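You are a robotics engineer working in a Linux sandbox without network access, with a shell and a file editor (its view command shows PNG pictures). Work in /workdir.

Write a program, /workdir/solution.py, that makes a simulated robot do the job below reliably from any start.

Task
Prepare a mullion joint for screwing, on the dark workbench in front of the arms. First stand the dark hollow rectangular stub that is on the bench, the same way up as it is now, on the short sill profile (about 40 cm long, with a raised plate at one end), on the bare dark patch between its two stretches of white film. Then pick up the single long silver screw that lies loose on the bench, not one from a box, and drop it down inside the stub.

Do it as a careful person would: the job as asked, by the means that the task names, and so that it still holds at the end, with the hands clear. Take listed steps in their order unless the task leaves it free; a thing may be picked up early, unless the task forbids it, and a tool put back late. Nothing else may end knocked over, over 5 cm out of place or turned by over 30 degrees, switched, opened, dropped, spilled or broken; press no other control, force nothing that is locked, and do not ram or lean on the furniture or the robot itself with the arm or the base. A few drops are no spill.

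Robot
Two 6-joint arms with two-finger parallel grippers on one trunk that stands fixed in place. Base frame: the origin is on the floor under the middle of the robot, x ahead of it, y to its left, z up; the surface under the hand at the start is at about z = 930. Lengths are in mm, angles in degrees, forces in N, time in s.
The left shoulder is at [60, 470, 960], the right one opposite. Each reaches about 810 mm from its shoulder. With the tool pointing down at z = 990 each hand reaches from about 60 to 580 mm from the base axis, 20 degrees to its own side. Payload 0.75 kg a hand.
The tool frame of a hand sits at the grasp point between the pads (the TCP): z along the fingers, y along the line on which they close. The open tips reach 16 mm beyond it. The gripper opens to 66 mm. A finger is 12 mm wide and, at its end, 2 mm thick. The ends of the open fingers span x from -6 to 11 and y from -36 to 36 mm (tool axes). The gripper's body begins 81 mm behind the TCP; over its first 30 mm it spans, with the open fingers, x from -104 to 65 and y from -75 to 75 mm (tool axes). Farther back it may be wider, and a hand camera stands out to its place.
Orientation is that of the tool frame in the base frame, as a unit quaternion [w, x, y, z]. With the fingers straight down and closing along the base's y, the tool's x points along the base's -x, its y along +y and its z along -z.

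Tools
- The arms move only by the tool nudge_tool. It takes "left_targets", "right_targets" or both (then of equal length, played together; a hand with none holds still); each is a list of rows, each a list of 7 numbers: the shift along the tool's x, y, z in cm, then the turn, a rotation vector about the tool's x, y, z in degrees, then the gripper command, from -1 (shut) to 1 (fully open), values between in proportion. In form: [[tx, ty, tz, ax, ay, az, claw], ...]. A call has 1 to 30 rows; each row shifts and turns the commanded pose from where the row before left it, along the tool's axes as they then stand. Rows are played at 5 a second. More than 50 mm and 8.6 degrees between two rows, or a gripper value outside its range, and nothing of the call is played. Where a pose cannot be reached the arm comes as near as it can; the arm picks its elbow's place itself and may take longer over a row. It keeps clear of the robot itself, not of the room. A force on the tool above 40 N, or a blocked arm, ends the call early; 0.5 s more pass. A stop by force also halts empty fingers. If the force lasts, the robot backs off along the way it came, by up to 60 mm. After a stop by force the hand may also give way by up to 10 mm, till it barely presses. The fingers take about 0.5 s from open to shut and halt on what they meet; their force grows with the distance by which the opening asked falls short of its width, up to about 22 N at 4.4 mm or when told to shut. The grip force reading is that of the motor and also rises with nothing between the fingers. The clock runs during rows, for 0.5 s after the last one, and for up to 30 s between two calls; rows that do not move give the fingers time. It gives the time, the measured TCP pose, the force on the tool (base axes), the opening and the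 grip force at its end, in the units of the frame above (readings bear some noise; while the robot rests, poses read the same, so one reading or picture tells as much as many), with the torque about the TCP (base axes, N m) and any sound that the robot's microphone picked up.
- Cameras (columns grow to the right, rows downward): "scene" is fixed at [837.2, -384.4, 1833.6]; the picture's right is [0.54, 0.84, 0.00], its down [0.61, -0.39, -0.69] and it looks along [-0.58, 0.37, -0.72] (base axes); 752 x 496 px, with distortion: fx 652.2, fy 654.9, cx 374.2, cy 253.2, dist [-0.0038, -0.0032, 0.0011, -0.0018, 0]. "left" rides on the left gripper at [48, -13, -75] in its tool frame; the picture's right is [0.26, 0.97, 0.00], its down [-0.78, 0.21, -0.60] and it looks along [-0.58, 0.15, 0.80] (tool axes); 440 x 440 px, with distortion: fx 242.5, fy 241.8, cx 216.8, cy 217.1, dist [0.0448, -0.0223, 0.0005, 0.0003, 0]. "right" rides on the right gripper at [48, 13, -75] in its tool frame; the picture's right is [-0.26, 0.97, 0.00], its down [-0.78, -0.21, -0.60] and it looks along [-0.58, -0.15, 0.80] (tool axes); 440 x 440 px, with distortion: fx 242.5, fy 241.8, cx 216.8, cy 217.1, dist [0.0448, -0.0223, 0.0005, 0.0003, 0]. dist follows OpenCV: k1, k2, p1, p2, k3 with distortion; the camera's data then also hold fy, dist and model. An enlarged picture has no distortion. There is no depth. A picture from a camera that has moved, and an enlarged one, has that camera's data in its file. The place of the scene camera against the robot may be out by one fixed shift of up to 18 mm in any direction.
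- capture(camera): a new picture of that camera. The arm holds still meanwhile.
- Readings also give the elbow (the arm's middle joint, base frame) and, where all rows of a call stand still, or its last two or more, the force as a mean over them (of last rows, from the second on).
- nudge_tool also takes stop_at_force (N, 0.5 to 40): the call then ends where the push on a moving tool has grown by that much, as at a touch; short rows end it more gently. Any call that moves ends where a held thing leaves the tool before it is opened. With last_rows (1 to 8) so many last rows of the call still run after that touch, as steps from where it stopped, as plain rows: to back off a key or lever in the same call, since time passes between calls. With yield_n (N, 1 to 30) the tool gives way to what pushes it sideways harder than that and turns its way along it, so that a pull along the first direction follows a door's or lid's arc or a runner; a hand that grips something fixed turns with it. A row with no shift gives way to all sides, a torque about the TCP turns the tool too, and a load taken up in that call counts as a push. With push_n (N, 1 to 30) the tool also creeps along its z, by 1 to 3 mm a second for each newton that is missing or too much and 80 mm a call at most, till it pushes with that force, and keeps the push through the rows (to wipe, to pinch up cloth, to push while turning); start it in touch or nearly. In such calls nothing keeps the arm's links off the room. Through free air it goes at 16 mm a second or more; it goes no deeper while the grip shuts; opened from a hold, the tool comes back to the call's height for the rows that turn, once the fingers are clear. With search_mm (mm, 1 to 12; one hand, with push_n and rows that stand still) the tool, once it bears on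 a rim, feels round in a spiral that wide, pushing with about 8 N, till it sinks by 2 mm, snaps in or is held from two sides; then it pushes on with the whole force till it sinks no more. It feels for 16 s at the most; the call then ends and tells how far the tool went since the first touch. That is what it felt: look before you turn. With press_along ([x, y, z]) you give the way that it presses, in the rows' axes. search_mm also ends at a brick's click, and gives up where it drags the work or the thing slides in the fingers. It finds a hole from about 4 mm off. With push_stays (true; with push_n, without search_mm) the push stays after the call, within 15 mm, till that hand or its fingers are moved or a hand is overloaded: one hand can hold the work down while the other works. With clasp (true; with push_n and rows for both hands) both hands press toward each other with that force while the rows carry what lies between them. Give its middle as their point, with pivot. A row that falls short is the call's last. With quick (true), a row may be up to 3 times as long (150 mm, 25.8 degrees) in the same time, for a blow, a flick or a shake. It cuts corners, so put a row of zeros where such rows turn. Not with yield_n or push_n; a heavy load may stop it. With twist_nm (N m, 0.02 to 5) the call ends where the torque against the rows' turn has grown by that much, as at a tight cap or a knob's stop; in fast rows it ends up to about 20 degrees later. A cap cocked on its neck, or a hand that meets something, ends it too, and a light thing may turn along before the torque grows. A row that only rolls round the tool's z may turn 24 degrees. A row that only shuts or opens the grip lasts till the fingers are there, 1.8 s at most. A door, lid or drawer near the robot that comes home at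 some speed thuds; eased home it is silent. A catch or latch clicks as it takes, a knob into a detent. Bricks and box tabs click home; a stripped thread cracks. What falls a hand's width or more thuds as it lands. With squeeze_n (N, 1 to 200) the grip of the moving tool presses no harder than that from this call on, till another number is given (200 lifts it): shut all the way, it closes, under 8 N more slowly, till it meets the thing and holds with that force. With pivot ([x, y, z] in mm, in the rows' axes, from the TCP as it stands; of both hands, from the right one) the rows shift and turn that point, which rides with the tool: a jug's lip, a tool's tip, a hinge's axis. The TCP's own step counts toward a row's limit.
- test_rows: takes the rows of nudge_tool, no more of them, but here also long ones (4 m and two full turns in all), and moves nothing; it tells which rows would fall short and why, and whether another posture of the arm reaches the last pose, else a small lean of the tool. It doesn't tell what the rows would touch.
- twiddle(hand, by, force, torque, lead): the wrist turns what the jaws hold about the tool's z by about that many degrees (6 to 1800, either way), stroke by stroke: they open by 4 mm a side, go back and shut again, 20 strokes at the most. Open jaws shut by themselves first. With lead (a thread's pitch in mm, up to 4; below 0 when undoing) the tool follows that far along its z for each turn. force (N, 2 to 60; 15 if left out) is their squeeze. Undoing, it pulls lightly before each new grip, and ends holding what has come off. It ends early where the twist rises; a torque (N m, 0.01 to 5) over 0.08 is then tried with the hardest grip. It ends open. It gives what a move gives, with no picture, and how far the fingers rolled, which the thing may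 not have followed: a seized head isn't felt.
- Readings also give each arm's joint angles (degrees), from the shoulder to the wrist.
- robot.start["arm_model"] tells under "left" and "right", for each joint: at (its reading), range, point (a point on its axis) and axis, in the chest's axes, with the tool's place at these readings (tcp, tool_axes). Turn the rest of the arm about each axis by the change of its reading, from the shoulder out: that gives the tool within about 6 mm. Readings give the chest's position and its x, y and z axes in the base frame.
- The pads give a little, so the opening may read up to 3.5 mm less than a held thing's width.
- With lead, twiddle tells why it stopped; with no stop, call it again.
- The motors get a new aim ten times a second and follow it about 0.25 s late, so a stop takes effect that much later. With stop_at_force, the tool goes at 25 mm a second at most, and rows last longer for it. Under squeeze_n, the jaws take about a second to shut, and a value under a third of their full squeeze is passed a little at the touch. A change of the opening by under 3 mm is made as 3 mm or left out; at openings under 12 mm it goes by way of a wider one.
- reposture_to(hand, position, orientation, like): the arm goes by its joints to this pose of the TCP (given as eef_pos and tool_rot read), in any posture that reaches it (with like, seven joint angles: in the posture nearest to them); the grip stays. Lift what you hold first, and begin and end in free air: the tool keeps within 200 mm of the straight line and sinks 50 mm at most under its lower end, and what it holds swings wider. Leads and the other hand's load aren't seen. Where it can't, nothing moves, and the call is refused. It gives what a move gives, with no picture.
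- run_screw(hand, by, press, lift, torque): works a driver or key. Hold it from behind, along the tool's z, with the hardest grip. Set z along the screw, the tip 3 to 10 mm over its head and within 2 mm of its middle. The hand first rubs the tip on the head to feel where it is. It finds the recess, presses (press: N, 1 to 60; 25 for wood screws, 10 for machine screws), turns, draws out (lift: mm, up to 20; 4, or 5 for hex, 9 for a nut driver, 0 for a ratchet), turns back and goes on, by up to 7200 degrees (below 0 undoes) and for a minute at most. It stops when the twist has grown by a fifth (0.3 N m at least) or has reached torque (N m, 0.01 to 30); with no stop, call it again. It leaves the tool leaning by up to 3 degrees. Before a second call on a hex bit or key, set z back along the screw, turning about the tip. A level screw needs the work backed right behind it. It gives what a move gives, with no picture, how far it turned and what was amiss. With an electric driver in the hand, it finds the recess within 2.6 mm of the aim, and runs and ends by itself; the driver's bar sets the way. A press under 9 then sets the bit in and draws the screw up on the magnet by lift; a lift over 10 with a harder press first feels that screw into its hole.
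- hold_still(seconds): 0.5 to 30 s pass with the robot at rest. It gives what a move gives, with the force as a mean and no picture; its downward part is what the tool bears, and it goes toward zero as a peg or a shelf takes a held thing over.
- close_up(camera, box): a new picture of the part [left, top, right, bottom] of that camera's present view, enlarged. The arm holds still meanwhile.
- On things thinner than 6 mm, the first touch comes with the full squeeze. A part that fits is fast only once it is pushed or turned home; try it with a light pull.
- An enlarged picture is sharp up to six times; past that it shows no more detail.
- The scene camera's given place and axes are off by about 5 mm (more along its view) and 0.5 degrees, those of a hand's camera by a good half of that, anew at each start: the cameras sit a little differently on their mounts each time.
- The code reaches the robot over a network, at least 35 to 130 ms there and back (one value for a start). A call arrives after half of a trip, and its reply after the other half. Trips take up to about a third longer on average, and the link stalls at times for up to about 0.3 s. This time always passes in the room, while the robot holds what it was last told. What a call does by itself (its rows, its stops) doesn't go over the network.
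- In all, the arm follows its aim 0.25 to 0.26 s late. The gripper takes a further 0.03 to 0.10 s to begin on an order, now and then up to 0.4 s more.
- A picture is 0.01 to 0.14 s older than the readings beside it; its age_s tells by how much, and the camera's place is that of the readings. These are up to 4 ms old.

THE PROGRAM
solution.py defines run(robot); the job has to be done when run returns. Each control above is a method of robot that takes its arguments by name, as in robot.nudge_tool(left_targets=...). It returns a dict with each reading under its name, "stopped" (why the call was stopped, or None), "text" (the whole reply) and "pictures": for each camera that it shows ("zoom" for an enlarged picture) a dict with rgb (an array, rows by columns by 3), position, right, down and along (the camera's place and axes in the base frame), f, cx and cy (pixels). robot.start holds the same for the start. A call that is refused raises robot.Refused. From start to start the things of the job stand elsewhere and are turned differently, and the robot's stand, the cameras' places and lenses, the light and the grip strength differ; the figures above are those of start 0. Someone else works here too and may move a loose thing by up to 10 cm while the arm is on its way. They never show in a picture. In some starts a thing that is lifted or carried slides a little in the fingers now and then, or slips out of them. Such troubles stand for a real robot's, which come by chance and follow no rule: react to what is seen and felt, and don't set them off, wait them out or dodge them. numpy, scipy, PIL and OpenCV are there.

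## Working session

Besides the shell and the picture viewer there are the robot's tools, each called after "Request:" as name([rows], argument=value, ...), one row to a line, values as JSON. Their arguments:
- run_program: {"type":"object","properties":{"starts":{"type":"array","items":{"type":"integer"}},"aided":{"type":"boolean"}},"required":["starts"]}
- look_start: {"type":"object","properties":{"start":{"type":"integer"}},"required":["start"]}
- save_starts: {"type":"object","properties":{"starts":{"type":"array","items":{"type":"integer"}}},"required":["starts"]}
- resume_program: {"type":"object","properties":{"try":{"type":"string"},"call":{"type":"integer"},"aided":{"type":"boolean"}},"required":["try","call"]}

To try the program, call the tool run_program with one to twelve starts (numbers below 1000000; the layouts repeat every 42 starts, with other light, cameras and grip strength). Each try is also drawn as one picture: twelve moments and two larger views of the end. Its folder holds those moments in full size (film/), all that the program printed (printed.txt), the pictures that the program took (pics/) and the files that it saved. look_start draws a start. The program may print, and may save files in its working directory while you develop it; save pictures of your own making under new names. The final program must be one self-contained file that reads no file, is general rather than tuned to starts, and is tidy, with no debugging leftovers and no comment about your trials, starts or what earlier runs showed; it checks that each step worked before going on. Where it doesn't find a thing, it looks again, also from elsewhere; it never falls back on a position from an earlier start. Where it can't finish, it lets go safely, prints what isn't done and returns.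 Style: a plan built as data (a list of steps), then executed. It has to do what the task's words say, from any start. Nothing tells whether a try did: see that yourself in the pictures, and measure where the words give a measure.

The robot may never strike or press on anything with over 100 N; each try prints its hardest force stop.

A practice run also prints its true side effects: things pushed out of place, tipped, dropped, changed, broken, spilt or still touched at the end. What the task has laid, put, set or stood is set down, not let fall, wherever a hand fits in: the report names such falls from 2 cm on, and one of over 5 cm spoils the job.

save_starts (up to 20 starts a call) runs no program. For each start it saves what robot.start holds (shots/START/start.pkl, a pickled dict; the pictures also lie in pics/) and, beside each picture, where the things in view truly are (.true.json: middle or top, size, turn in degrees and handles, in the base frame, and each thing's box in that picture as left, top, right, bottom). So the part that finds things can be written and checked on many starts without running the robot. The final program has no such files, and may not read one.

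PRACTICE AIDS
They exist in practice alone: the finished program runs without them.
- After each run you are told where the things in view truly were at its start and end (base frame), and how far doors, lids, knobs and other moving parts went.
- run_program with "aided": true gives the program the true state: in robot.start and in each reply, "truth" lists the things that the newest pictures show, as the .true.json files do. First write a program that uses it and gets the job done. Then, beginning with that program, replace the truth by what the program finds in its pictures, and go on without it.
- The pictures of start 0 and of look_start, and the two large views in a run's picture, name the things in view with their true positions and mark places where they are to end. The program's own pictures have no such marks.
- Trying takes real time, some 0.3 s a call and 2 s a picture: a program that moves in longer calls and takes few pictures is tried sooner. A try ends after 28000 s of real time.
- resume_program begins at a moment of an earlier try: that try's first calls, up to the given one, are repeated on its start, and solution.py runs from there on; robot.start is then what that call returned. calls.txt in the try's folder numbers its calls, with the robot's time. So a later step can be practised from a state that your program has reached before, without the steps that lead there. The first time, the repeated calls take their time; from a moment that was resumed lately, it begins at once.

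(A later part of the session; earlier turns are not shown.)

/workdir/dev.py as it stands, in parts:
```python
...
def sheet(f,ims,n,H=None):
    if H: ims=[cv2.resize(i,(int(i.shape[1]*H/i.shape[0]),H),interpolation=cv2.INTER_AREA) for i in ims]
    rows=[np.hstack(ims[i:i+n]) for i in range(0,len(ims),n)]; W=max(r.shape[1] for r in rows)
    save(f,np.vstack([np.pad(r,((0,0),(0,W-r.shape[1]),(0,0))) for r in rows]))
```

```bash
cd /workdir && grep -E 'screws|leg screw|FIND_SCREW|CONFIRM screw' runs/016_start58/trace.txt | cut -c1-170 | head -50; ls runs/016_start58
```

```text
  1   0.0 FIND_SCREW
  4   4.3     screws scene [('0.01', '[248.7 99.2 933.5 y88.4]')]
  5   4.3     screws scene [('0.58', '[232.0 421.5 933.5 y46.8]'), ('0.54', '[224.4 413.4 933.5 y45.7]'), ('0.37', '[249.7 264.1 933.5 y89.2]')]
  6   4.3     screws scene [('1.00', '[209.9 472.8 933.5 y89.6]'), ('0.70', '[239.8 431.6 933.5 y53.5]')]
 29  39.3   leg screw left cost 8.1 [3.0 0.0 13.0 | 0.0 -0.0 0.0] 28 None
 30  44.6 CONFIRM screw
 32  44.6     screws left []
 33  44.6     screws left [('0.58', '[160.5 454.1 933.5 y89.1]')]
 33  44.6   leg screw left cost 6.7 [-3.0 0.0 13.0 | 180.0 -0.0 0.0] 28 None
 35  53.3 CONFIRM screw
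 37  53.3     screws left [('0.36', '[128.7 469.8 933.5 y81.2]')]
 38  53.3     screws left [('0.34', '[128.8 474.4 933.5 y85.8]')]
 42  61.7     screws scene []
 43  61.7     screws scene [('0.52', '[233.1 400.9 933.5 y46.0]'), ('0.34', '[259.3 254.4 933.5 y89.6]')]
 44  61.7     screws scene [('1.00', '[218.3 460.2 933.5 y89.5]'), ('0.71', '[248.6 419.4 933.5 y53.8]')]
 44  61.7   leg screw left cost 7.4 [-3.0 0.0 13.0 | 180.0 -0.0 0.0] 28 None
 45  68.8 CONFIRM screw
 47  68.8     screws left []
 48  68.8     screws left []
 52  77.2     screws scene [('0.04', '[258.9 87.1 933.5 y88.7]')]
 53  77.2     screws scene [('0.51', '[233.0 400.9 933.5 y45.9]'), ('0.38', '[259.3 254.3 933.5 y89.7]')]
 54  77.2     screws scene [('1.00', '[218.3 460.3 933.5 y89.4]'), ('0.70', '[248.5 419.3 933.5 y53.9]')]
 54  77.2   leg screw left cost 7.1 [3.0 0.0 13.0 | 0.0 -0.0 0.0] 28 None
 55  83.0 CONFIRM screw
 57  83.0     screws left []
 58  83.0     screws left [('0.66', '[135.9 516.7 933.5 y-0.8]'), ('0.43', '[156.4 412.5 933.5 y54.7]')]
 58  83.0   leg screw left cost 6.5 [3.0 0.0 13.0 | 0.0 -0.0 0.0] 28 None
 59  86.9 CONFIRM screw
 61  86.9     screws left [('0.43', '[118.0 492.6 933.5 y112.5]'), ('0.17', '[143.5 581.9 933.5 y8.1]'), ('0.16', '[107.1 506.5 933.5 y133.7]'), ('0.12', '[149.2 500.6 93
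 62  86.9     screws left [('0.54', '[114.2 642.8 933.5 y89.6]')]
 62  86.9   leg screw left cost 6.3 [3.0 0.0 13.0 | 0.0 -0.0 0.0] 28 None
 63  91.9 CONFIRM screw
 65  91.9     screws left [('-0.17', '[122.6 600.4 933.5 y0.0]')]
 66  91.9     screws left []
 70 100.4     screws scene []
 71 100.4     screws scene [('0.54', '[233.1 401.0 933.5 y45.9]'), ('0.35', '[259.2 253.7 933.5 y89.6]')]
 72 100.4     screws scene [('1.00', '[218.3 460.2 933.5 y89.5]'), ('0.70', '[248.7 419.6 933.5 y54.2]')]
 72 100.4   leg screw left cost 7.2 [3.0 0.0 13.0 | 0.0 -0.0 0.0] 28 None
 73 106.3 CONFIRM screw
 75 106.3     screws left []
 76 106.3     screws left [('0.67', '[140.7 517.0 933.5 y-0.6]'), ('0.53', '[162.8 433.7 933.5 y86.8]')]
 76 106.3   leg screw left cost 6.5 [3.0 0.0 13.0 | 0.0 -0.0 0.0] 28 None
 77 110.2 CONFIRM screw
 79 110.2     screws left [('0.43', '[119.3 490.6 933.5 y110.1]'), ('0.32', '[171.5 513.0 933.5 y12.4]'), ('0.23', '[147.6 581.0 933.5 y8.2]'), ('0.15', '[109.9 503.7 933
 80 110.2     screws left [('0.30', '[119.3 637.6 933.5 y94.3]')]
 84 117.0     screws scene []
 85 117.0     screws scene [('0.53', '[233.1 400.9 933.5 y45.9]'), ('0.40', '[259.3 252.9 933.5 y89.6]')]
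 86 117.0     screws scene [('1.00', '[218.3 460.3 933.5 y89.4]')]
 86 117.0   leg screw left cost 7.2 [3.0 0.0 13.0 | 0.0 -0.0 0.0] 28 None
 87 122.5 CONFIRM screw
calls.txt
crops.pkl
film
film.png
log.pkl
pics
printed.txt
sights0.png
sights1.png
sights2.png
solution.py
trace.txt
```

View /workdir/runs/016_start58/sights0.png

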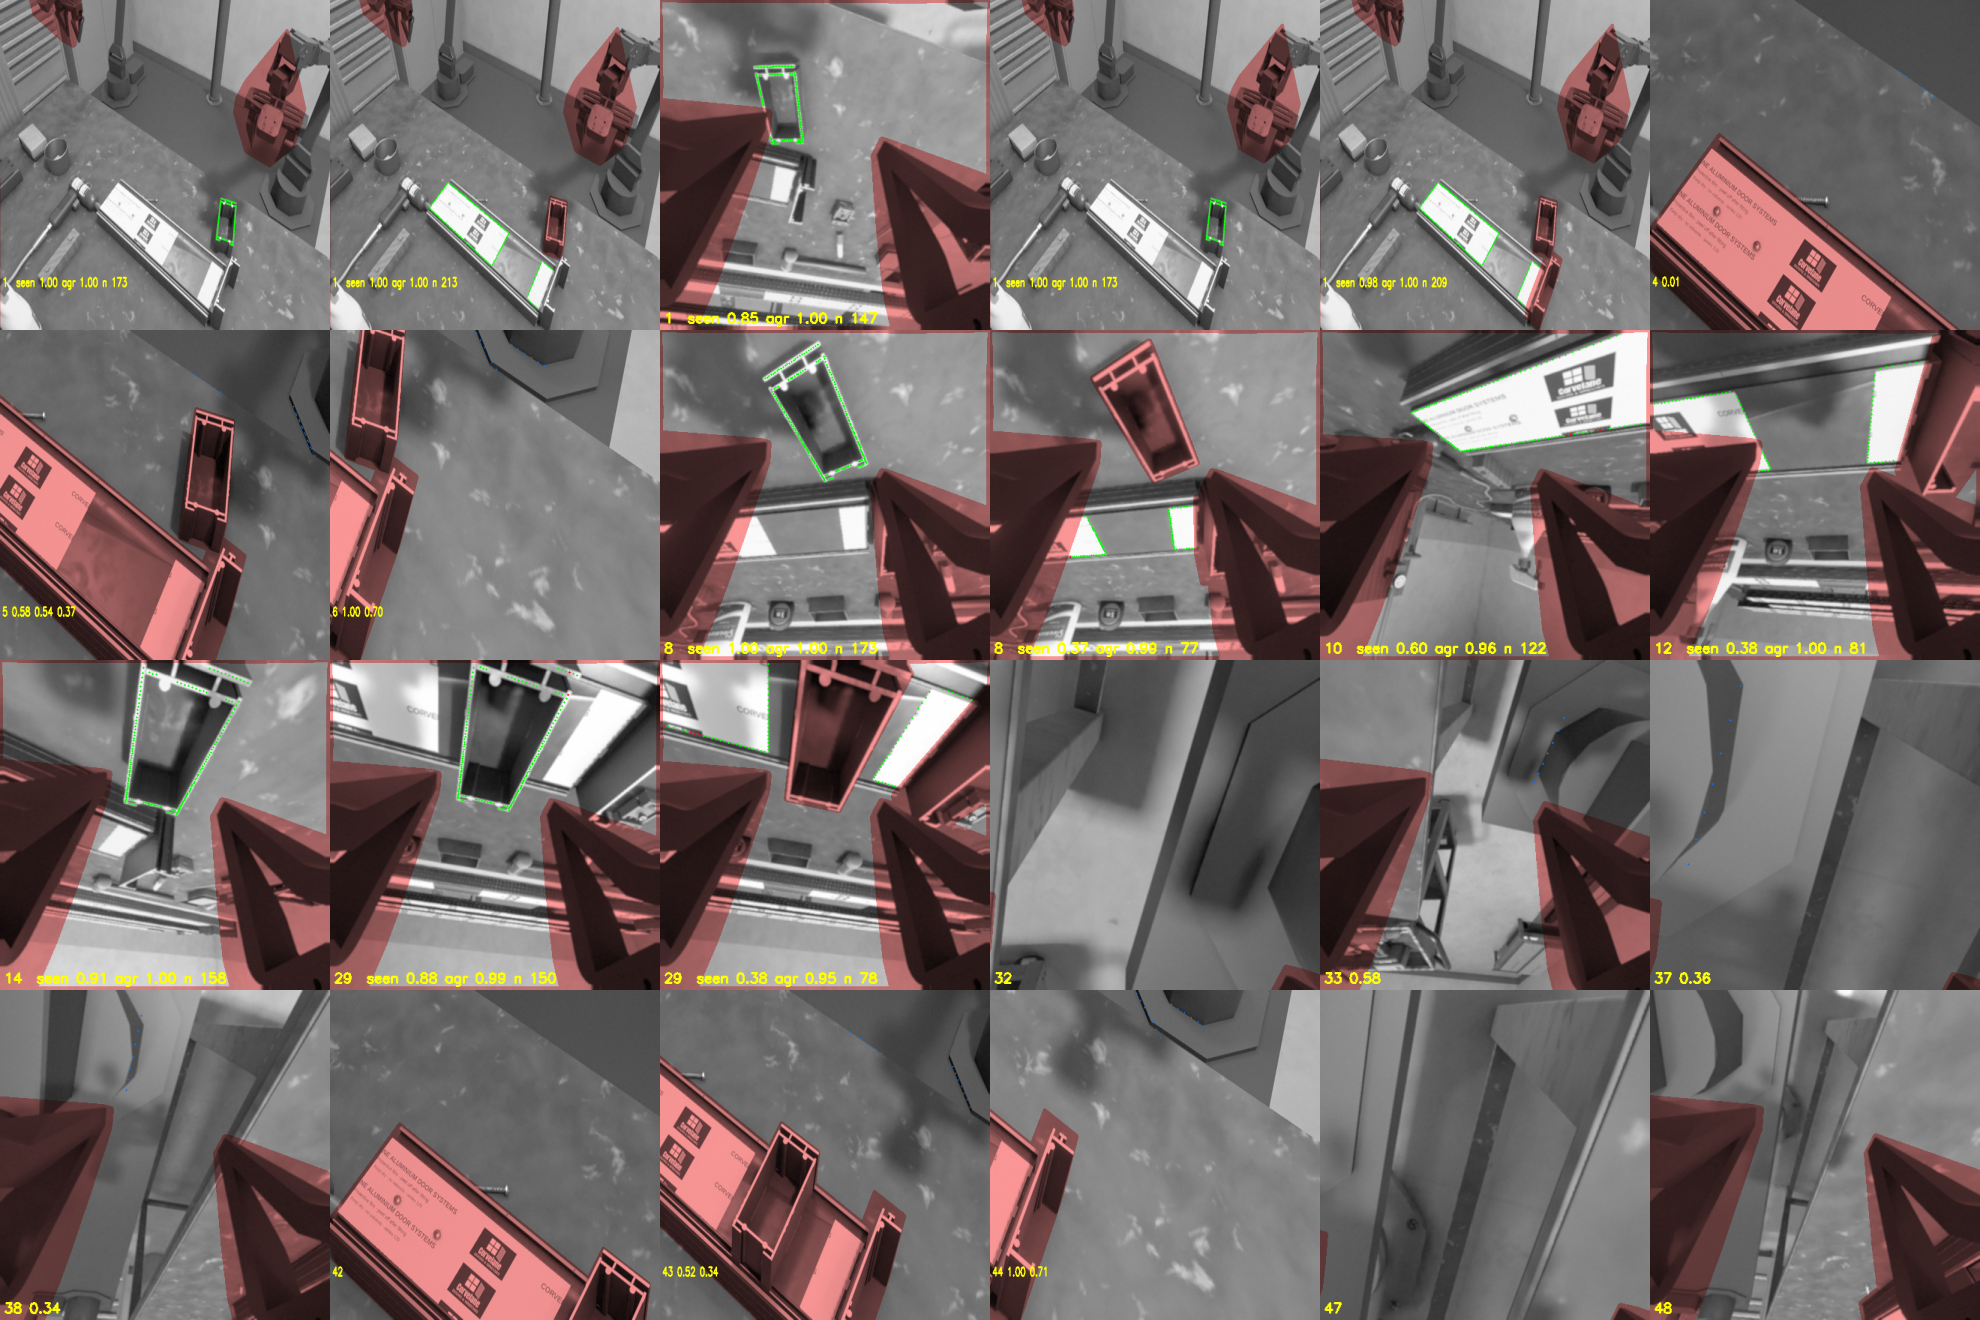

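```bash
cd /workdir && head -32 runs/016_start58/trace.txt | cut -c1-200; echo; sed -n '/^ 30 /,/^ 52 /p' runs/016_start54/trace.txt | cut -c1-150; echo; grep -B12 -A8 'touched at 23.5' runs/016_start51/trace.txt | cut -c1-150; grep -B8 -A8 'touched at 12.8' runs/016_start60/trace.txt | cut -c1-150
```

```text
  1   0.0       truth  stub [387.0, 315.0, 955.0] -162.0 tilt 0
  1   0.0       truth screw [453.0, 48.0, 934.0] 119.0 tilt 0
  1   0.0     sight scene rim seen 1.00 agr 1.00 n 173
  1   0.0     record stub True pre None post [ 0.2 -0.  -0.3 -0.   0.  -0. ] [377.2 327.2 980.0 y-162.6] [ 0.   1.2  1.1 -0.1 -0.   0. ]
  1   0.0     sight scene film seen 1.00 agr 1.00 n 213
  1   0.0     record sill True pre None post [-0.2  0.4 -0.8  0.2  0.1  0.1] [538.4 270.3 975.0 y89.4] [-0.   1.8  1.8  0.   0.  -0. ]
  1   0.0     sight left rim seen 0.85 agr 1.00 n 147
  1   0.0     record stub True pre [ 6.8 -8.8  4.   0.4 -0.1  0.7] post [ 0.1 -0.1  0.3  0.2 -0.1 -0. ] [382.7 322.5 980.0 y-162.6] [ 0.2 -0.4 -0.3 -0.2  0.7 -0.6  0.7 -2.4 -1.5]
  1   0.0     sight scene rim seen 1.00 agr 1.00 n 173
  1   0.0     record stub True pre [-0.1  0.   0.   0.   0.   0. ] post [-0.  0.  0.  0.  0.  0.] [382.7 322.5 980.0 y-162.6] [-5.7  3.7 -0.1  0.  -0.1 -0. ]
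  1   0.0     sight scene film seen 0.98 agr 1.00 n 209
  1   0.0     record sill True pre [-0.2  0.5 -0.9  0.2  0.1  0.1] post [-0.2  0.4 -0.7  0.2  0.1  0.1] [544.5 266.0 975.0 y89.5] [-5.8  4.1  0.1  0.  -0.1 -0. ]
  1   0.0 FIND_SCREW
  2   4.3     moved l 6 [299.9 471.2 1171.5 | -0.3 0.4 -0.3] err [-0.1  1.1  1.4] op 66.0 F [12. -0. 11.]
  3   4.3       truth  stub [387.0, 315.0, 955.0] -162.0 tilt 0
  3   4.3       truth screw [453.0, 48.0, 934.0] 119.0 tilt 0
  4   4.3     screws scene [('0.01', '[248.7 99.2 933.5 y88.4]')]
  5   4.3     screws scene [('0.58', '[232.0 421.5 933.5 y46.8]'), ('0.54', '[224.4 413.4 933.5 y45.7]'), ('0.37', '[249.7 264.1 933.5 y89.2]')]
  6   4.3     screws scene [('1.00', '[209.9 472.8 933.5 y89.6]'), ('0.70', '[239.8 431.6 933.5 y53.5]')]
  6   4.3 PICK_UP stub
  6   4.3   leg stub left cost 5.7 [0.0 0.0 -22.0 | 180.0 20.0 0.0] 66.0 [-5.0 0.0 50.0 y90.0]
  6   4.3 SURVEY
  7   8.6     moved l 13 [382.8 322.9 1090.0 | -24.4 0.0 0.3] err [ 0.2  0.4 -0. ] op 66.0 F [16. -6.  6.]
  8   8.6       truth  stub [387.0, 315.0, 955.0] -162.0 tilt 0
  8   8.6       truth screw [453.0, 48.0, 934.0] 119.0 tilt 0
  8   8.6     sight left rim seen 1.00 agr 1.00 n 173
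  8   8.6     record stub True pre [ 2.2 -1.7 -2.3  1.  -0.3  0.2] post [ 0.1 -0.1  0.2 -0.3 -0.5 -0. ] [388.4 313.8 980.0 y-162.3] [ 0.1 -0.2 -0.  -1.1 -0.7 -1.3  0.7 -2.4 -1.5]
  8   8.6     sight left film seen 0.37 agr 0.99 n 77
  8   8.6     record sill True pre [ 0.1 -0.6  0.3 -0.3  0.5  0.1] post [-0.1 -0.5 -0.3 -0.2  0.2 -0. ] [551.0 257.1 975.0 y89.6] [ 0.1 -0.3  0.  -1.3 -0.9 -1.4  0.6 -2.4 -1.5]
  9  12.0     moved l 11 [476.8 76.0 1078.4 | -43.5 39.7 0.2] err [ 0.1 -1.8 -3.9] op 66.0 F [ 4. -2.  6.]
 10  12.0       truth  stub [387.0, 315.0, 955.0] -162.0 tilt 0
 10  12.0       truth screw [453.0, 48.0, 934.0] 119.0 tilt 0

 30  48.8     grip 0 -> 53.3 [307.9 134.4 958.5 | 5.9 25.1 -0.1]
 31  50.3     moved l 4 [308.3 133.9 981.4 | 5.9 25.2 -0.2] err [ 0.4 -0.5  0.9] op 54.7 F [ 0. -0. -9.]
 31  50.3 SET_DOWN stub
 32  54.9     moved l 20 [543.7 197.0 1036.1 | 0.1 25.6 -1.5] err [-2.7 -6.7  7.5] op 53.6 F [-19.   9.   0.]
 33  55.7     moved l 1 [543.9 197.1 1035.8 | -0.0 25.6 -1.3] err [-2.5 -6.6  7.2] op 53.3 F [ 3. -9. 18.]
 34  56.7     moved l 1 [544.7 198.7 1035.3 | -0.4 25.8 -0.9] err [-1.7 -5.   6.7] op 53.6 F [ 4. -9. 20.]
 35  57.5     moved l 1 [546.6 202.2 1035.0 | 0.1 25.9 -0.6] err [ 0.2 -1.5  6.4] op 53.3 F [ 0. -7. 19.]
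 36  58.9     moved l 3 [551.4 215.5 998.1 | 0.5 23.9 1.5] err [  5.   11.8 -17.5] op 53.3 F [ 2. -2.  8.]
 37  59.8     moved l 1 [547.4 210.2 1003.6 | -0.2 23.5 1.4] err [  1.    6.5 -11.9] op 53.3 F [ 3. -2. -9.]
 38  60.6     moved l 1 [547.0 206.1 1012.2 | -0.3 24.6 0.4] err [ 0.6  2.4 -3.3] op 53.3 F [ 4. -3. -7.]
 39  61.4     moved l 1 [546.5 204.2 1015.4 | -0.3 25.0 0.1] err [ 0.2  0.5 -0.2] op 53.3 F [ 4. -2. -7.]
 40  62.2     moved l 1 [544.9 203.0 1010.1 | -0.2 24.9 -0.1] err [-1.5 -0.7 -1.3] op 53.3 F [ 23. -14.   3.]
 41  63.0     moved l 1 [545.1 203.1 1007.0 | -0.2 25.0 -0.1] err [-1.3 -0.5 -0.4] op 53.3 F [ 22. -14.   3.]
 42  63.9     moved l 1 [544.8 203.4 1003.2 | -0.1 25.0 -0.2] err [-1.6 -0.3 -0.2] op 53.3 F [ 20. -14.   3.]
 43  64.7     moved l 1 [545.0 203.1 1001.2 | 0.0 25.2 -0.2] err [-1.4 -0.6  1.8] op 53.3 F [ 21. -14.   3.]
 44  65.5     moved l 1 [545.2 202.7 998.6 | 0.0 25.4 -0.4] err [-1.2 -1.   3.2] op 53.3 F [ 19. -12.   4.]
 45  66.3     moved l 1 [544.9 202.7 996.9 | -0.1 25.6 -0.3] err [-1.5 -1.   5.6] op 53.3 F [ 20. -12.   5.]
 46  67.1     moved l 1 [545.4 202.5 994.7 | -0.2 25.8 -0.5] err [-0.9 -1.2  7.4] op 53.3 F [ 20. -11.   6.]
 47  68.0     moved l 1 [545.9 202.6 993.2 | -0.3 26.2 -0.2] err [-0.5 -1.1  9.9] op 53.3 F [-5.  2. 17.]
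 48  68.8     moved l 1 [546.2 202.3 993.1 | -0.7 26.7 -0.0] err [-0.2 -1.4 13.7] op 53.3 F [ 5. -5. 26.]
 49  69.6     moved l 1 [546.0 202.2 993.3 | -0.6 26.2 0.1] err [-0.4 -1.5  2.2] op 53.3 F [-14.  10.   3.]
 49  69.6   touched at -10.5
 49  69.6 LET_GO
 50  70.6     grip 66.0 -> 65.2 [546.3 205.0 993.6 | -0.5 25.9 0.4]
 51  73.8     moved l 12 [530.7 206.6 1071.9 | -0.2 26.0 0.4] err [-0.3  1.8  1.8] op 65.9 F [ 0.  1. -9.]
 51  73.8     grip 66.0 -> 65.9 [530.7 206.6 1071.9 | -0.2 26.0 0.4]
 51  73.8 CONFIRM stub
 52  73.8       truth  stub [565.0, 203.0, 1000.0] 179.0 tilt 180

 23  42.5     moved l 4 [311.8 31.4 977.6 | -5.8 44.6 0.2] err [ 0.9 -0.6 -2.6] op 53.1 F [ -1.   2. -10.]
 23  42.5 SET_DOWN stub
 24  48.7     moved l 28 [545.3 61.3 1031.8 | -5.0 45.0 -0.4] err [-0.1  1.1  3.5] op 53.1 F [ 3. -6. 10.]
 25  50.5     moved l 6 [548.7 59.9 1027.5 | -4.9 45.9 -0.5] err [ 0.9  2.4 12.2] op 53.1 F [-15.  18.   6.]
 26  52.1     moved l 4 [548.4 59.8 1027.3 | -4.8 45.8 -0.6] err [ 0.6  2.3 12. ] op 53.1 F [-12.  13.  11.]
 27  53.5     moved l 4 [549.1 59.1 1027.3 | -4.5 45.9 -0.5] err [ 1.3  1.6 12. ] op 53.1 F [-19.  21.   8.]
 28  55.0     moved l 4 [550.9 57.9 1026.9 | -5.0 46.2 -0.6] err [ 3.1  0.4 11.6] op 53.1 F [ 0. -0. 23.]
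 29  56.4     moved l 4 [551.4 57.6 1026.9 | -4.9 46.3 -0.5] err [ 3.6  0.1 11.6] op 53.1 F [ 1. -1. 24.]
 30  57.4     moved l 1 [547.5 59.0 1027.3 | -4.5 44.9 -1.0] err [ 1.1 -0.1  4.4] op 53.4 F [ 8. -7.  4.]
 31  58.4     moved l 1 [547.7 58.6 1026.8 | -4.5 45.4 -0.8] err [0.6 0.4 7.9] op 53.1 F [ 4. -6. 28.]
 32  59.2     moved l 1 [548.0 58.2 1026.7 | -4.5 45.5 -0.8] err [ 0.1  0.9 11.8] op 53.1 F [-1. -1. 29.]
 33  60.0     moved l 1 [548.3 58.2 1026.6 | -4.4 45.8 -0.8] err [ 2.2 -1.3  1.9] op 53.1 F [ 11. -14.  28.]
 33  60.0   touched at 23.5
 33  60.0 LET_GO
 34  60.9     grip 66.0 -> 65.8 [544.7 58.5 994.8 | -4.7 42.7 0.6]
 35  64.3     moved l 14 [518.5 59.0 1051.2 | -4.2 40.7 0.4] err [ -2.4  -1.1 -14.4] op 66.1 F [ -4.   6. -10.]
 35  64.3     grip 66.0 -> 66.1 [518.5 59.0 1051.2 | -4.2 40.7 0.4]
 35  64.3 CONFIRM stub
 36  64.3       truth  stub [534.0, 60.0, 1000.0] 175.0 tilt 0
 36  64.3       truth screw [404.0, -132.0, 934.0] -40.0 tilt 0
 36  64.3     sight left rim seen 1.00 agr 0.90 n 155
 21  36.5     moved l 5 [577.5 109.4 1012.5 | -5.2 39.7 -0.1] err [ 1.1  1.  -0.8] op 53.2 F [-3.  2.  4.]
 22  37.9     moved l 4 [578.5 109.2 1014.3 | -5.2 40.2 0.1] err [2.1 0.8 1. ] op 53.2 F [ 6. -6. 10.]
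 23  39.4     moved l 4 [579.1 109.3 1014.1 | -5.2 40.7 0.2] err [2.7 1.  0.8] op 53.2 F [ 4. -4.  7.]
 24  40.8     moved l 4 [577.4 107.9 1015.3 | -5.0 40.5 -0.4] err [ 1.  -0.5  2.1] op 53.2 F [ 12. -11.  -3.]
 25  41.6     moved l 1 [577.3 107.9 1014.2 | -5.3 40.6 -0.1] err [ 0.4 -0.1  2.8] op 53.2 F [ 16. -15.  15.]
 26  42.5     moved l 1 [577.1 107.9 1014.2 | -5.5 40.7 0.1] err [-0.6  0.7  6.8] op 53.2 F [ 7. -7. 12.]
 27  43.3     moved l 1 [577.4 107.9 1014.0 | -5.3 40.8 -0.1] err [-1.2  1.5 10.7] op 53.2 F [ 4. -4. 14.]
 28  44.1     moved l 1 [576.9 108.1 1014.1 | -5.5 40.7 0.1] err [ 0.2 -0.1  2. ] op 53.2 F [-10.  10.  -1.]
 28  44.1   touched at 12.8
 28  44.1 LET_GO
 29  45.1     grip 66.0 -> 66.0 [575.0 108.2 1007.8 | -5.0 39.5 0.1]
 30  48.5     moved l 14 [552.3 111.1 1080.1 | -4.8 39.4 -0.0] err [-0.6  1.   0.3] op 66.0 F [ 3. -2. -7.]
 30  48.5     grip 66.0 -> 66.0 [552.3 111.1 1080.1 | -4.8 39.4 -0.0]
 30  48.5 CONFIRM stub
 31  48.5       truth  stub [597.0, 107.0, 1000.0] 175.0 tilt 0
 31  48.5       truth screw [491.0, -96.0, 934.0] 40.0 tilt 0
 31  48.5     sight left rim seen 0.86 agr 0.99 n 147
```

View /workdir/runs/016_start54/film.png

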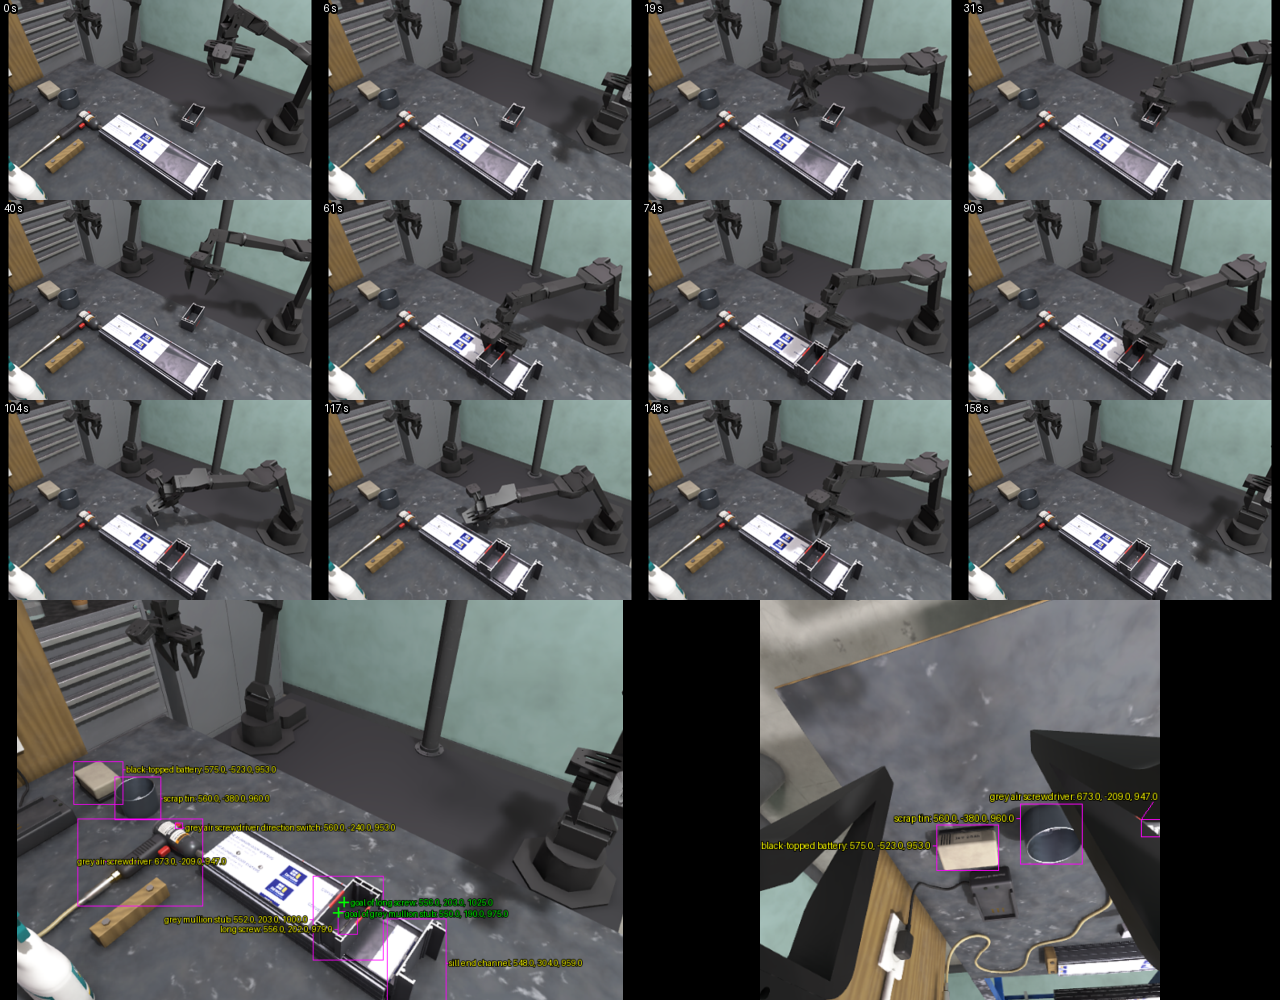

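```bash
cd /workdir && ls runs/016_start54/film runs/016_start54/pics | head -60; python - <<'E'
import pickle
for d,a,b in(('016_start54',19,36),('016_start51',22,26),('016_start50',17,21)):
    L=pickle.load(open(f'runs/{d}/log.pkl','rb'))
    print(d)
    for n in range(a,b+1):
        k,kw,r=L[n]
        if k=='nudge_tool':
            print(n,r['time_s'],'op',r['left_opening'],'ff',r['left_finger_force'],'pics',list(r.get('pictures',{})), [ (t['name'][-5:],t['centre'],t['yaw'],t['tilt']) for t in r.get('truth') or [] if t['name']=='grey mullion stub'], [l for l in r['text'].split('\n') if 'sound' in l or 'heard' in l])
print(L[19][2]['text'])
E
```

```text
runs/016_start54/film:
00_0s.png
01_6s.png
02_19s.png
03_31s.png
04_40s.png
05_61s.png
06_74s.png
07_90s.png
08_104s.png
09_117s.png
10_148s.png
11_158s.png

runs/016_start54/pics:
000_left.json
000_left.png
000_right.json
000_right.png
000_scene.json
000_scene.png
001_scene.json
001_scene.png
004_scene.json
004_scene.png
005_zoom.json
005_zoom.png
006_zoom.json
006_zoom.png
007_zoom.json
007_zoom.png
011_left.json
011_left.png
014_left.json
014_left.png
016_left.json
016_left.png
019_left.json
019_left.png
031_scene.json
031_scene.png
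033_left.json
033_left.png
063_left.json
063_left.png
065_left.json
065_left.png
087_left.json
087_left.png
091_left.json
091_left.png
092_zoom.json
092_zoom.png
114_left.json
114_left.png
122_left.json
122_left.png
016_start54
19 31.1 op 53.3 ff 23.1 pics [] [(' stub', [315.0, 137.0, 955.0], 6.0, 0)] []
20 32.6 op 53.3 ff 23.1 pics [] [(' stub', [313.0, 137.0, 955.0], 5.0, 0)] []
21 34.6 op 0.0 ff 15.7 pics [] [(' stub', [314.0, 136.0, 955.0], 6.0, 0)] []
22 35.7 op 11.9 ff 0.1 pics [] [(' stub', [314.0, 136.0, 955.0], 6.0, 0)] []
23 38.7 op 11.9 ff 0.0 pics [] [(' stub', [314.0, 136.0, 955.0], 6.0, 0)] []
24 39.7 op 65.9 ff 0.1 pics [] [(' stub', [314.0, 136.0, 955.0], 6.0, 0)] []
26 43.2 op 65.9 ff 0.1 pics [] [(' stub', [314.0, 136.0, 955.0], 6.0, 0)] []
28 44.8 op 65.9 ff 0.0 pics [] [(' stub', [314.0, 136.0, 955.0], 6.0, 0)] []
29 47.2 op 65.9 ff 0.0 pics [] [(' stub', [314.0, 136.0, 955.0], 6.0, 0)] []
30 48.8 op 53.3 ff 22.3 pics [] [(' stub', [314.0, 135.0, 955.0], 6.0, 0)] []
31 50.3 op 54.7 ff 0.0 pics [] [(' stub', [313.0, 135.0, 955.0], 5.0, 0)] []
32 54.9 op 53.6 ff 23.2 pics [] [(' stub', [534.0, 198.0, 1037.0], -177.0, 101)] []
33 55.7 op 53.3 ff 23.3 pics [] [(' stub', [534.0, 198.0, 1037.0], -178.0, 101)] []
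34 56.7 op 53.6 ff 23.3 pics [] [(' stub', [535.0, 199.0, 1037.0], 179.0, 102)] []
35 57.5 op 53.3 ff 22.2 pics [] [(' stub', [537.0, 202.0, 1037.0], 180.0, 104)] []
36 58.9 op 53.3 ff 23.5 pics [] [(' stub', [567.0, 216.0, 1009.0], -179.0, 171)] []
016_start51
22 41.1 op 53.1 ff 33.4 pics [] [(' stub', [310.0, 33.0, 955.0], 174.0, 0)] []
23 42.5 op 53.1 ff 33.1 pics [] [(' stub', [311.0, 32.0, 974.0], 174.0, 0)] []
24 48.7 op 53.1 ff 32.3 pics [] [(' stub', [532.0, 63.0, 1003.0], 174.0, 3)] []
25 50.5 op 53.1 ff 32.0 pics [] [(' stub', [534.0, 62.0, 1000.0], 174.0, 0)] []
26 52.1 op 53.1 ff 31.9 pics [] [(' stub', [534.0, 62.0, 1000.0], 174.0, 0)] []
016_start50
17 22.9 op 66.0 ff 0.1 pics [] [(' stub', [309.0, 185.0, 955.0], 16.0, 0)] []
18 24.4 op 53.1 ff 33.0 pics [] [(' stub', [309.0, 184.0, 955.0], 17.0, 0)] []
19 25.8 op 53.1 ff 33.3 pics [] [(' stub', [310.0, 185.0, 975.0], 17.0, 0)] []
20 27.8 op 0.0 ff 25.9 pics [] [(' stub', [296.0, 181.0, 955.0], 17.0, 0)] []
21 28.8 op 12.0 ff 0.2 pics [] [(' stub', [296.0, 181.0, 955.0], 17.0, 0)] []
time_s: 25.8
left_eef_pos: [306.9, 185.6, 976.7]
left_tool_rot: [0.114, -0.159, 0.981, 0.013]
left_ft_force: [-0.5, 0.4, -10.9]
left_moment: [-0.23, -0.27, -0.05]
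left_opening: 53.1
left_finger_force: 33.3
left_joint angles: [55.6, 2.4, 0.0, 104.3, -13.3, 69.5, 78.2]
left_elbow: [101.1, 410.9, 1256.9]
right_eef_pos: [300.9, -470.2, 1158.6]
right_tool_rot: [-0.003, -0.001, 1.0, -0.002]
right_ft_force: [-0.5, -0.2, -0.1]
right_moment: [0.02, 0.01, 0.03]
right_opening: 66.0
right_finger_force: 0.1
right_joint angles: [0.1, -19.2, 0.0, 90.7, -0.2, 108.9, -0.1]
right_elbow: [18.1, -470.2, 1262.9]
left joints allow a turn about the tool's z of: [250.0, -90.0]
chest position: [-0.2, 0.1, 960.1]
chest axes: [[1.0, 0.0, 0.0], [0.0, 1.0, 0.0], [0.0, 0.0, 1.0]]
```

```bash
cd /workdir && python - <<'E'
import json
g={x['name']:x for x in json.load(open('shots/12/pics/000_scene.true.json'))['things']}
for k in('sill profile top','grey mullion stub','grey mullion stub bore','long screw'): print(g[k])
E
cat > t20.py <<'E'
from dev import *
rows=[]
for f in sorted(glob.glob('runs/01[0-9]_*/crops.pkl'))+sorted(glob.glob('runs/0[2-9][0-9]_*/crops.pkl')):
    for n,cam,a,w,sc,tr,crop,clear,vp in pickle.load(open(f,'rb')):
        if tr is None: continue
        d=length(w[:2,3]-tr['centre'][:2]); true=d<25 and tr['centre'][2]<940
        sh=np.log(np.maximum(crop,0)+15); x,y=np.meshgrid(np.arange(-45,45,.25),np.arange(-20,20,.25))
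        m=lambda k: sh[k&clear].mean() if (k&clear).any() else np.nan
        up,dn,mid=m((abs(x)<22)&(y>6)&(y<10)),m((abs(x)<22)&(y<-6)&(y>-10)),m((abs(x)<22)&(abs(y)<2))
        prof=sh[abs(y[:,0])<2][:,abs(x[0])<22]
        rows.append((true,cam,a,abs(up-dn),mid-(up+dn)/2,prof.std(axis=1).mean(),f.split('/')[1],n,w[:2,3],crop,sc))
for true in(True,False):
    for cam in('scene','hand'):
        R=[r for r in rows if r[0]==true and (r[1]=='scene')==(cam=='scene')]
        A=np.array([r[2:6] for r in R]); print(true,cam,len(R))
        for i,nm in enumerate(('score','step','bright','alongstd')): print('   ',nm,np.round(np.nanpercentile(A[:,i],[0,5,25,50,75,95,100]),2).tolist())
T=sorted([r for r in rows if r[0]],key=lambda r:r[2]-r[3])[:16]; Fs=[];seen=set()
for r in sorted([r for r in rows if not r[0]],key=lambda r:-(r[2]-np.nan_to_num(r[3]))):
    key=(r[6],tuple(np.round(r[8]/40)))
    if key not in seen: seen.add(key); Fs.append(r)
ims=[]
for r in T+Fs[:20]:
    im=np.ascontiguousarray(np.repeat(np.clip(255*(np.maximum(r[9],0)/255)**.7,0,255)[...,None],3,2).astype(np.uint8))
    cv2.putText(im,'%s %s %d %s'%('T' if r[0] else 'F',r[6][:3]+r[6][9:],r[7],r[1][0]),(3,14),0,.5,(255,255,0),1); cv2.putText(im,'s%.2f step%.2f b%.2f sd%.2f'%r[2:6],(3,152),0,.5,(255,255,0),1); ims.append(im)
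sheet('v/crops.png',ims,4)
E
python t20.py
```

```text
{'name': 'sill profile top', 'top': [550.0, 190.0, 975.0], 'size': [120.0, 140.0], 'yaw': 180.0}
{'name': 'grey mullion stub', 'centre': [315.0, 138.0, 955.0], 'size': [116.0, 54.0, 50.0], 'yaw': 6.0, 'tilt': 0, 'foot_top_z': [930.0, 980.0], 'box': [420, 258, 487, 334]}
{'name': 'grey mullion stub bore', 'top': [311.0, 138.0, 930.0], 'size': [94.0, 48.0], 'yaw': 6.0}
{'name': 'long screw', 'centre': [410.0, 13.0, 934.0], 'size': [54.0, 8.0, 9.0], 'yaw': 55.0, 'tilt': 0, 'foot_top_z': [930.0, 939.0], 'box': [354, 290, 364, 312]}
True scene 26
    score [0.73, 0.77, 0.83, 0.92, 0.99, 1.0, 1.0]
    step [0.01, 0.01, 0.04, 0.05, 0.1, 0.11, 0.21]
    bright [-0.6, -0.41, -0.09, 0.18, 0.35, 0.64, 0.67]
    alongstd [0.05, 0.06, 0.1, 0.13, 0.17, 0.24, 0.45]
True hand 68
    score [0.45, 0.63, 0.87, 0.9, 0.98, 0.99, 1.0]
    step [0.0, 0.0, 0.02, 0.07, 0.18, 0.37, 0.65]
    bright [-0.05, 0.07, 0.24, 0.52, 0.58, 0.69, 0.72]
    alongstd [0.04, 0.07, 0.1, 0.17, 0.21, 0.25, 0.33]
False scene 45
    score [0.26, 0.32, 0.4, 0.54, 0.71, 1.0, 1.0]
    step [0.05, 0.08, 0.08, 0.33, 0.64, 0.83, 1.66]
    bright [-1.05, -1.05, -0.63, -0.23, -0.01, 0.04, 0.09]
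    alongstd [0.0, 0.01, 0.04, 0.07, 0.15, 0.46, 0.46]
False hand 32
    score [0.28, 0.3, 0.37, 0.43, 0.59, 0.77, 0.9]
    step [0.01, 0.05, 0.54, 0.68, 0.98, 1.15, 1.2]
    bright [-0.75, -0.7, -0.33, -0.21, 0.0, 0.1, 0.23]
    alongstd [0.02, 0.02, 0.1, 0.22, 0.32, 0.48, 0.49]
```

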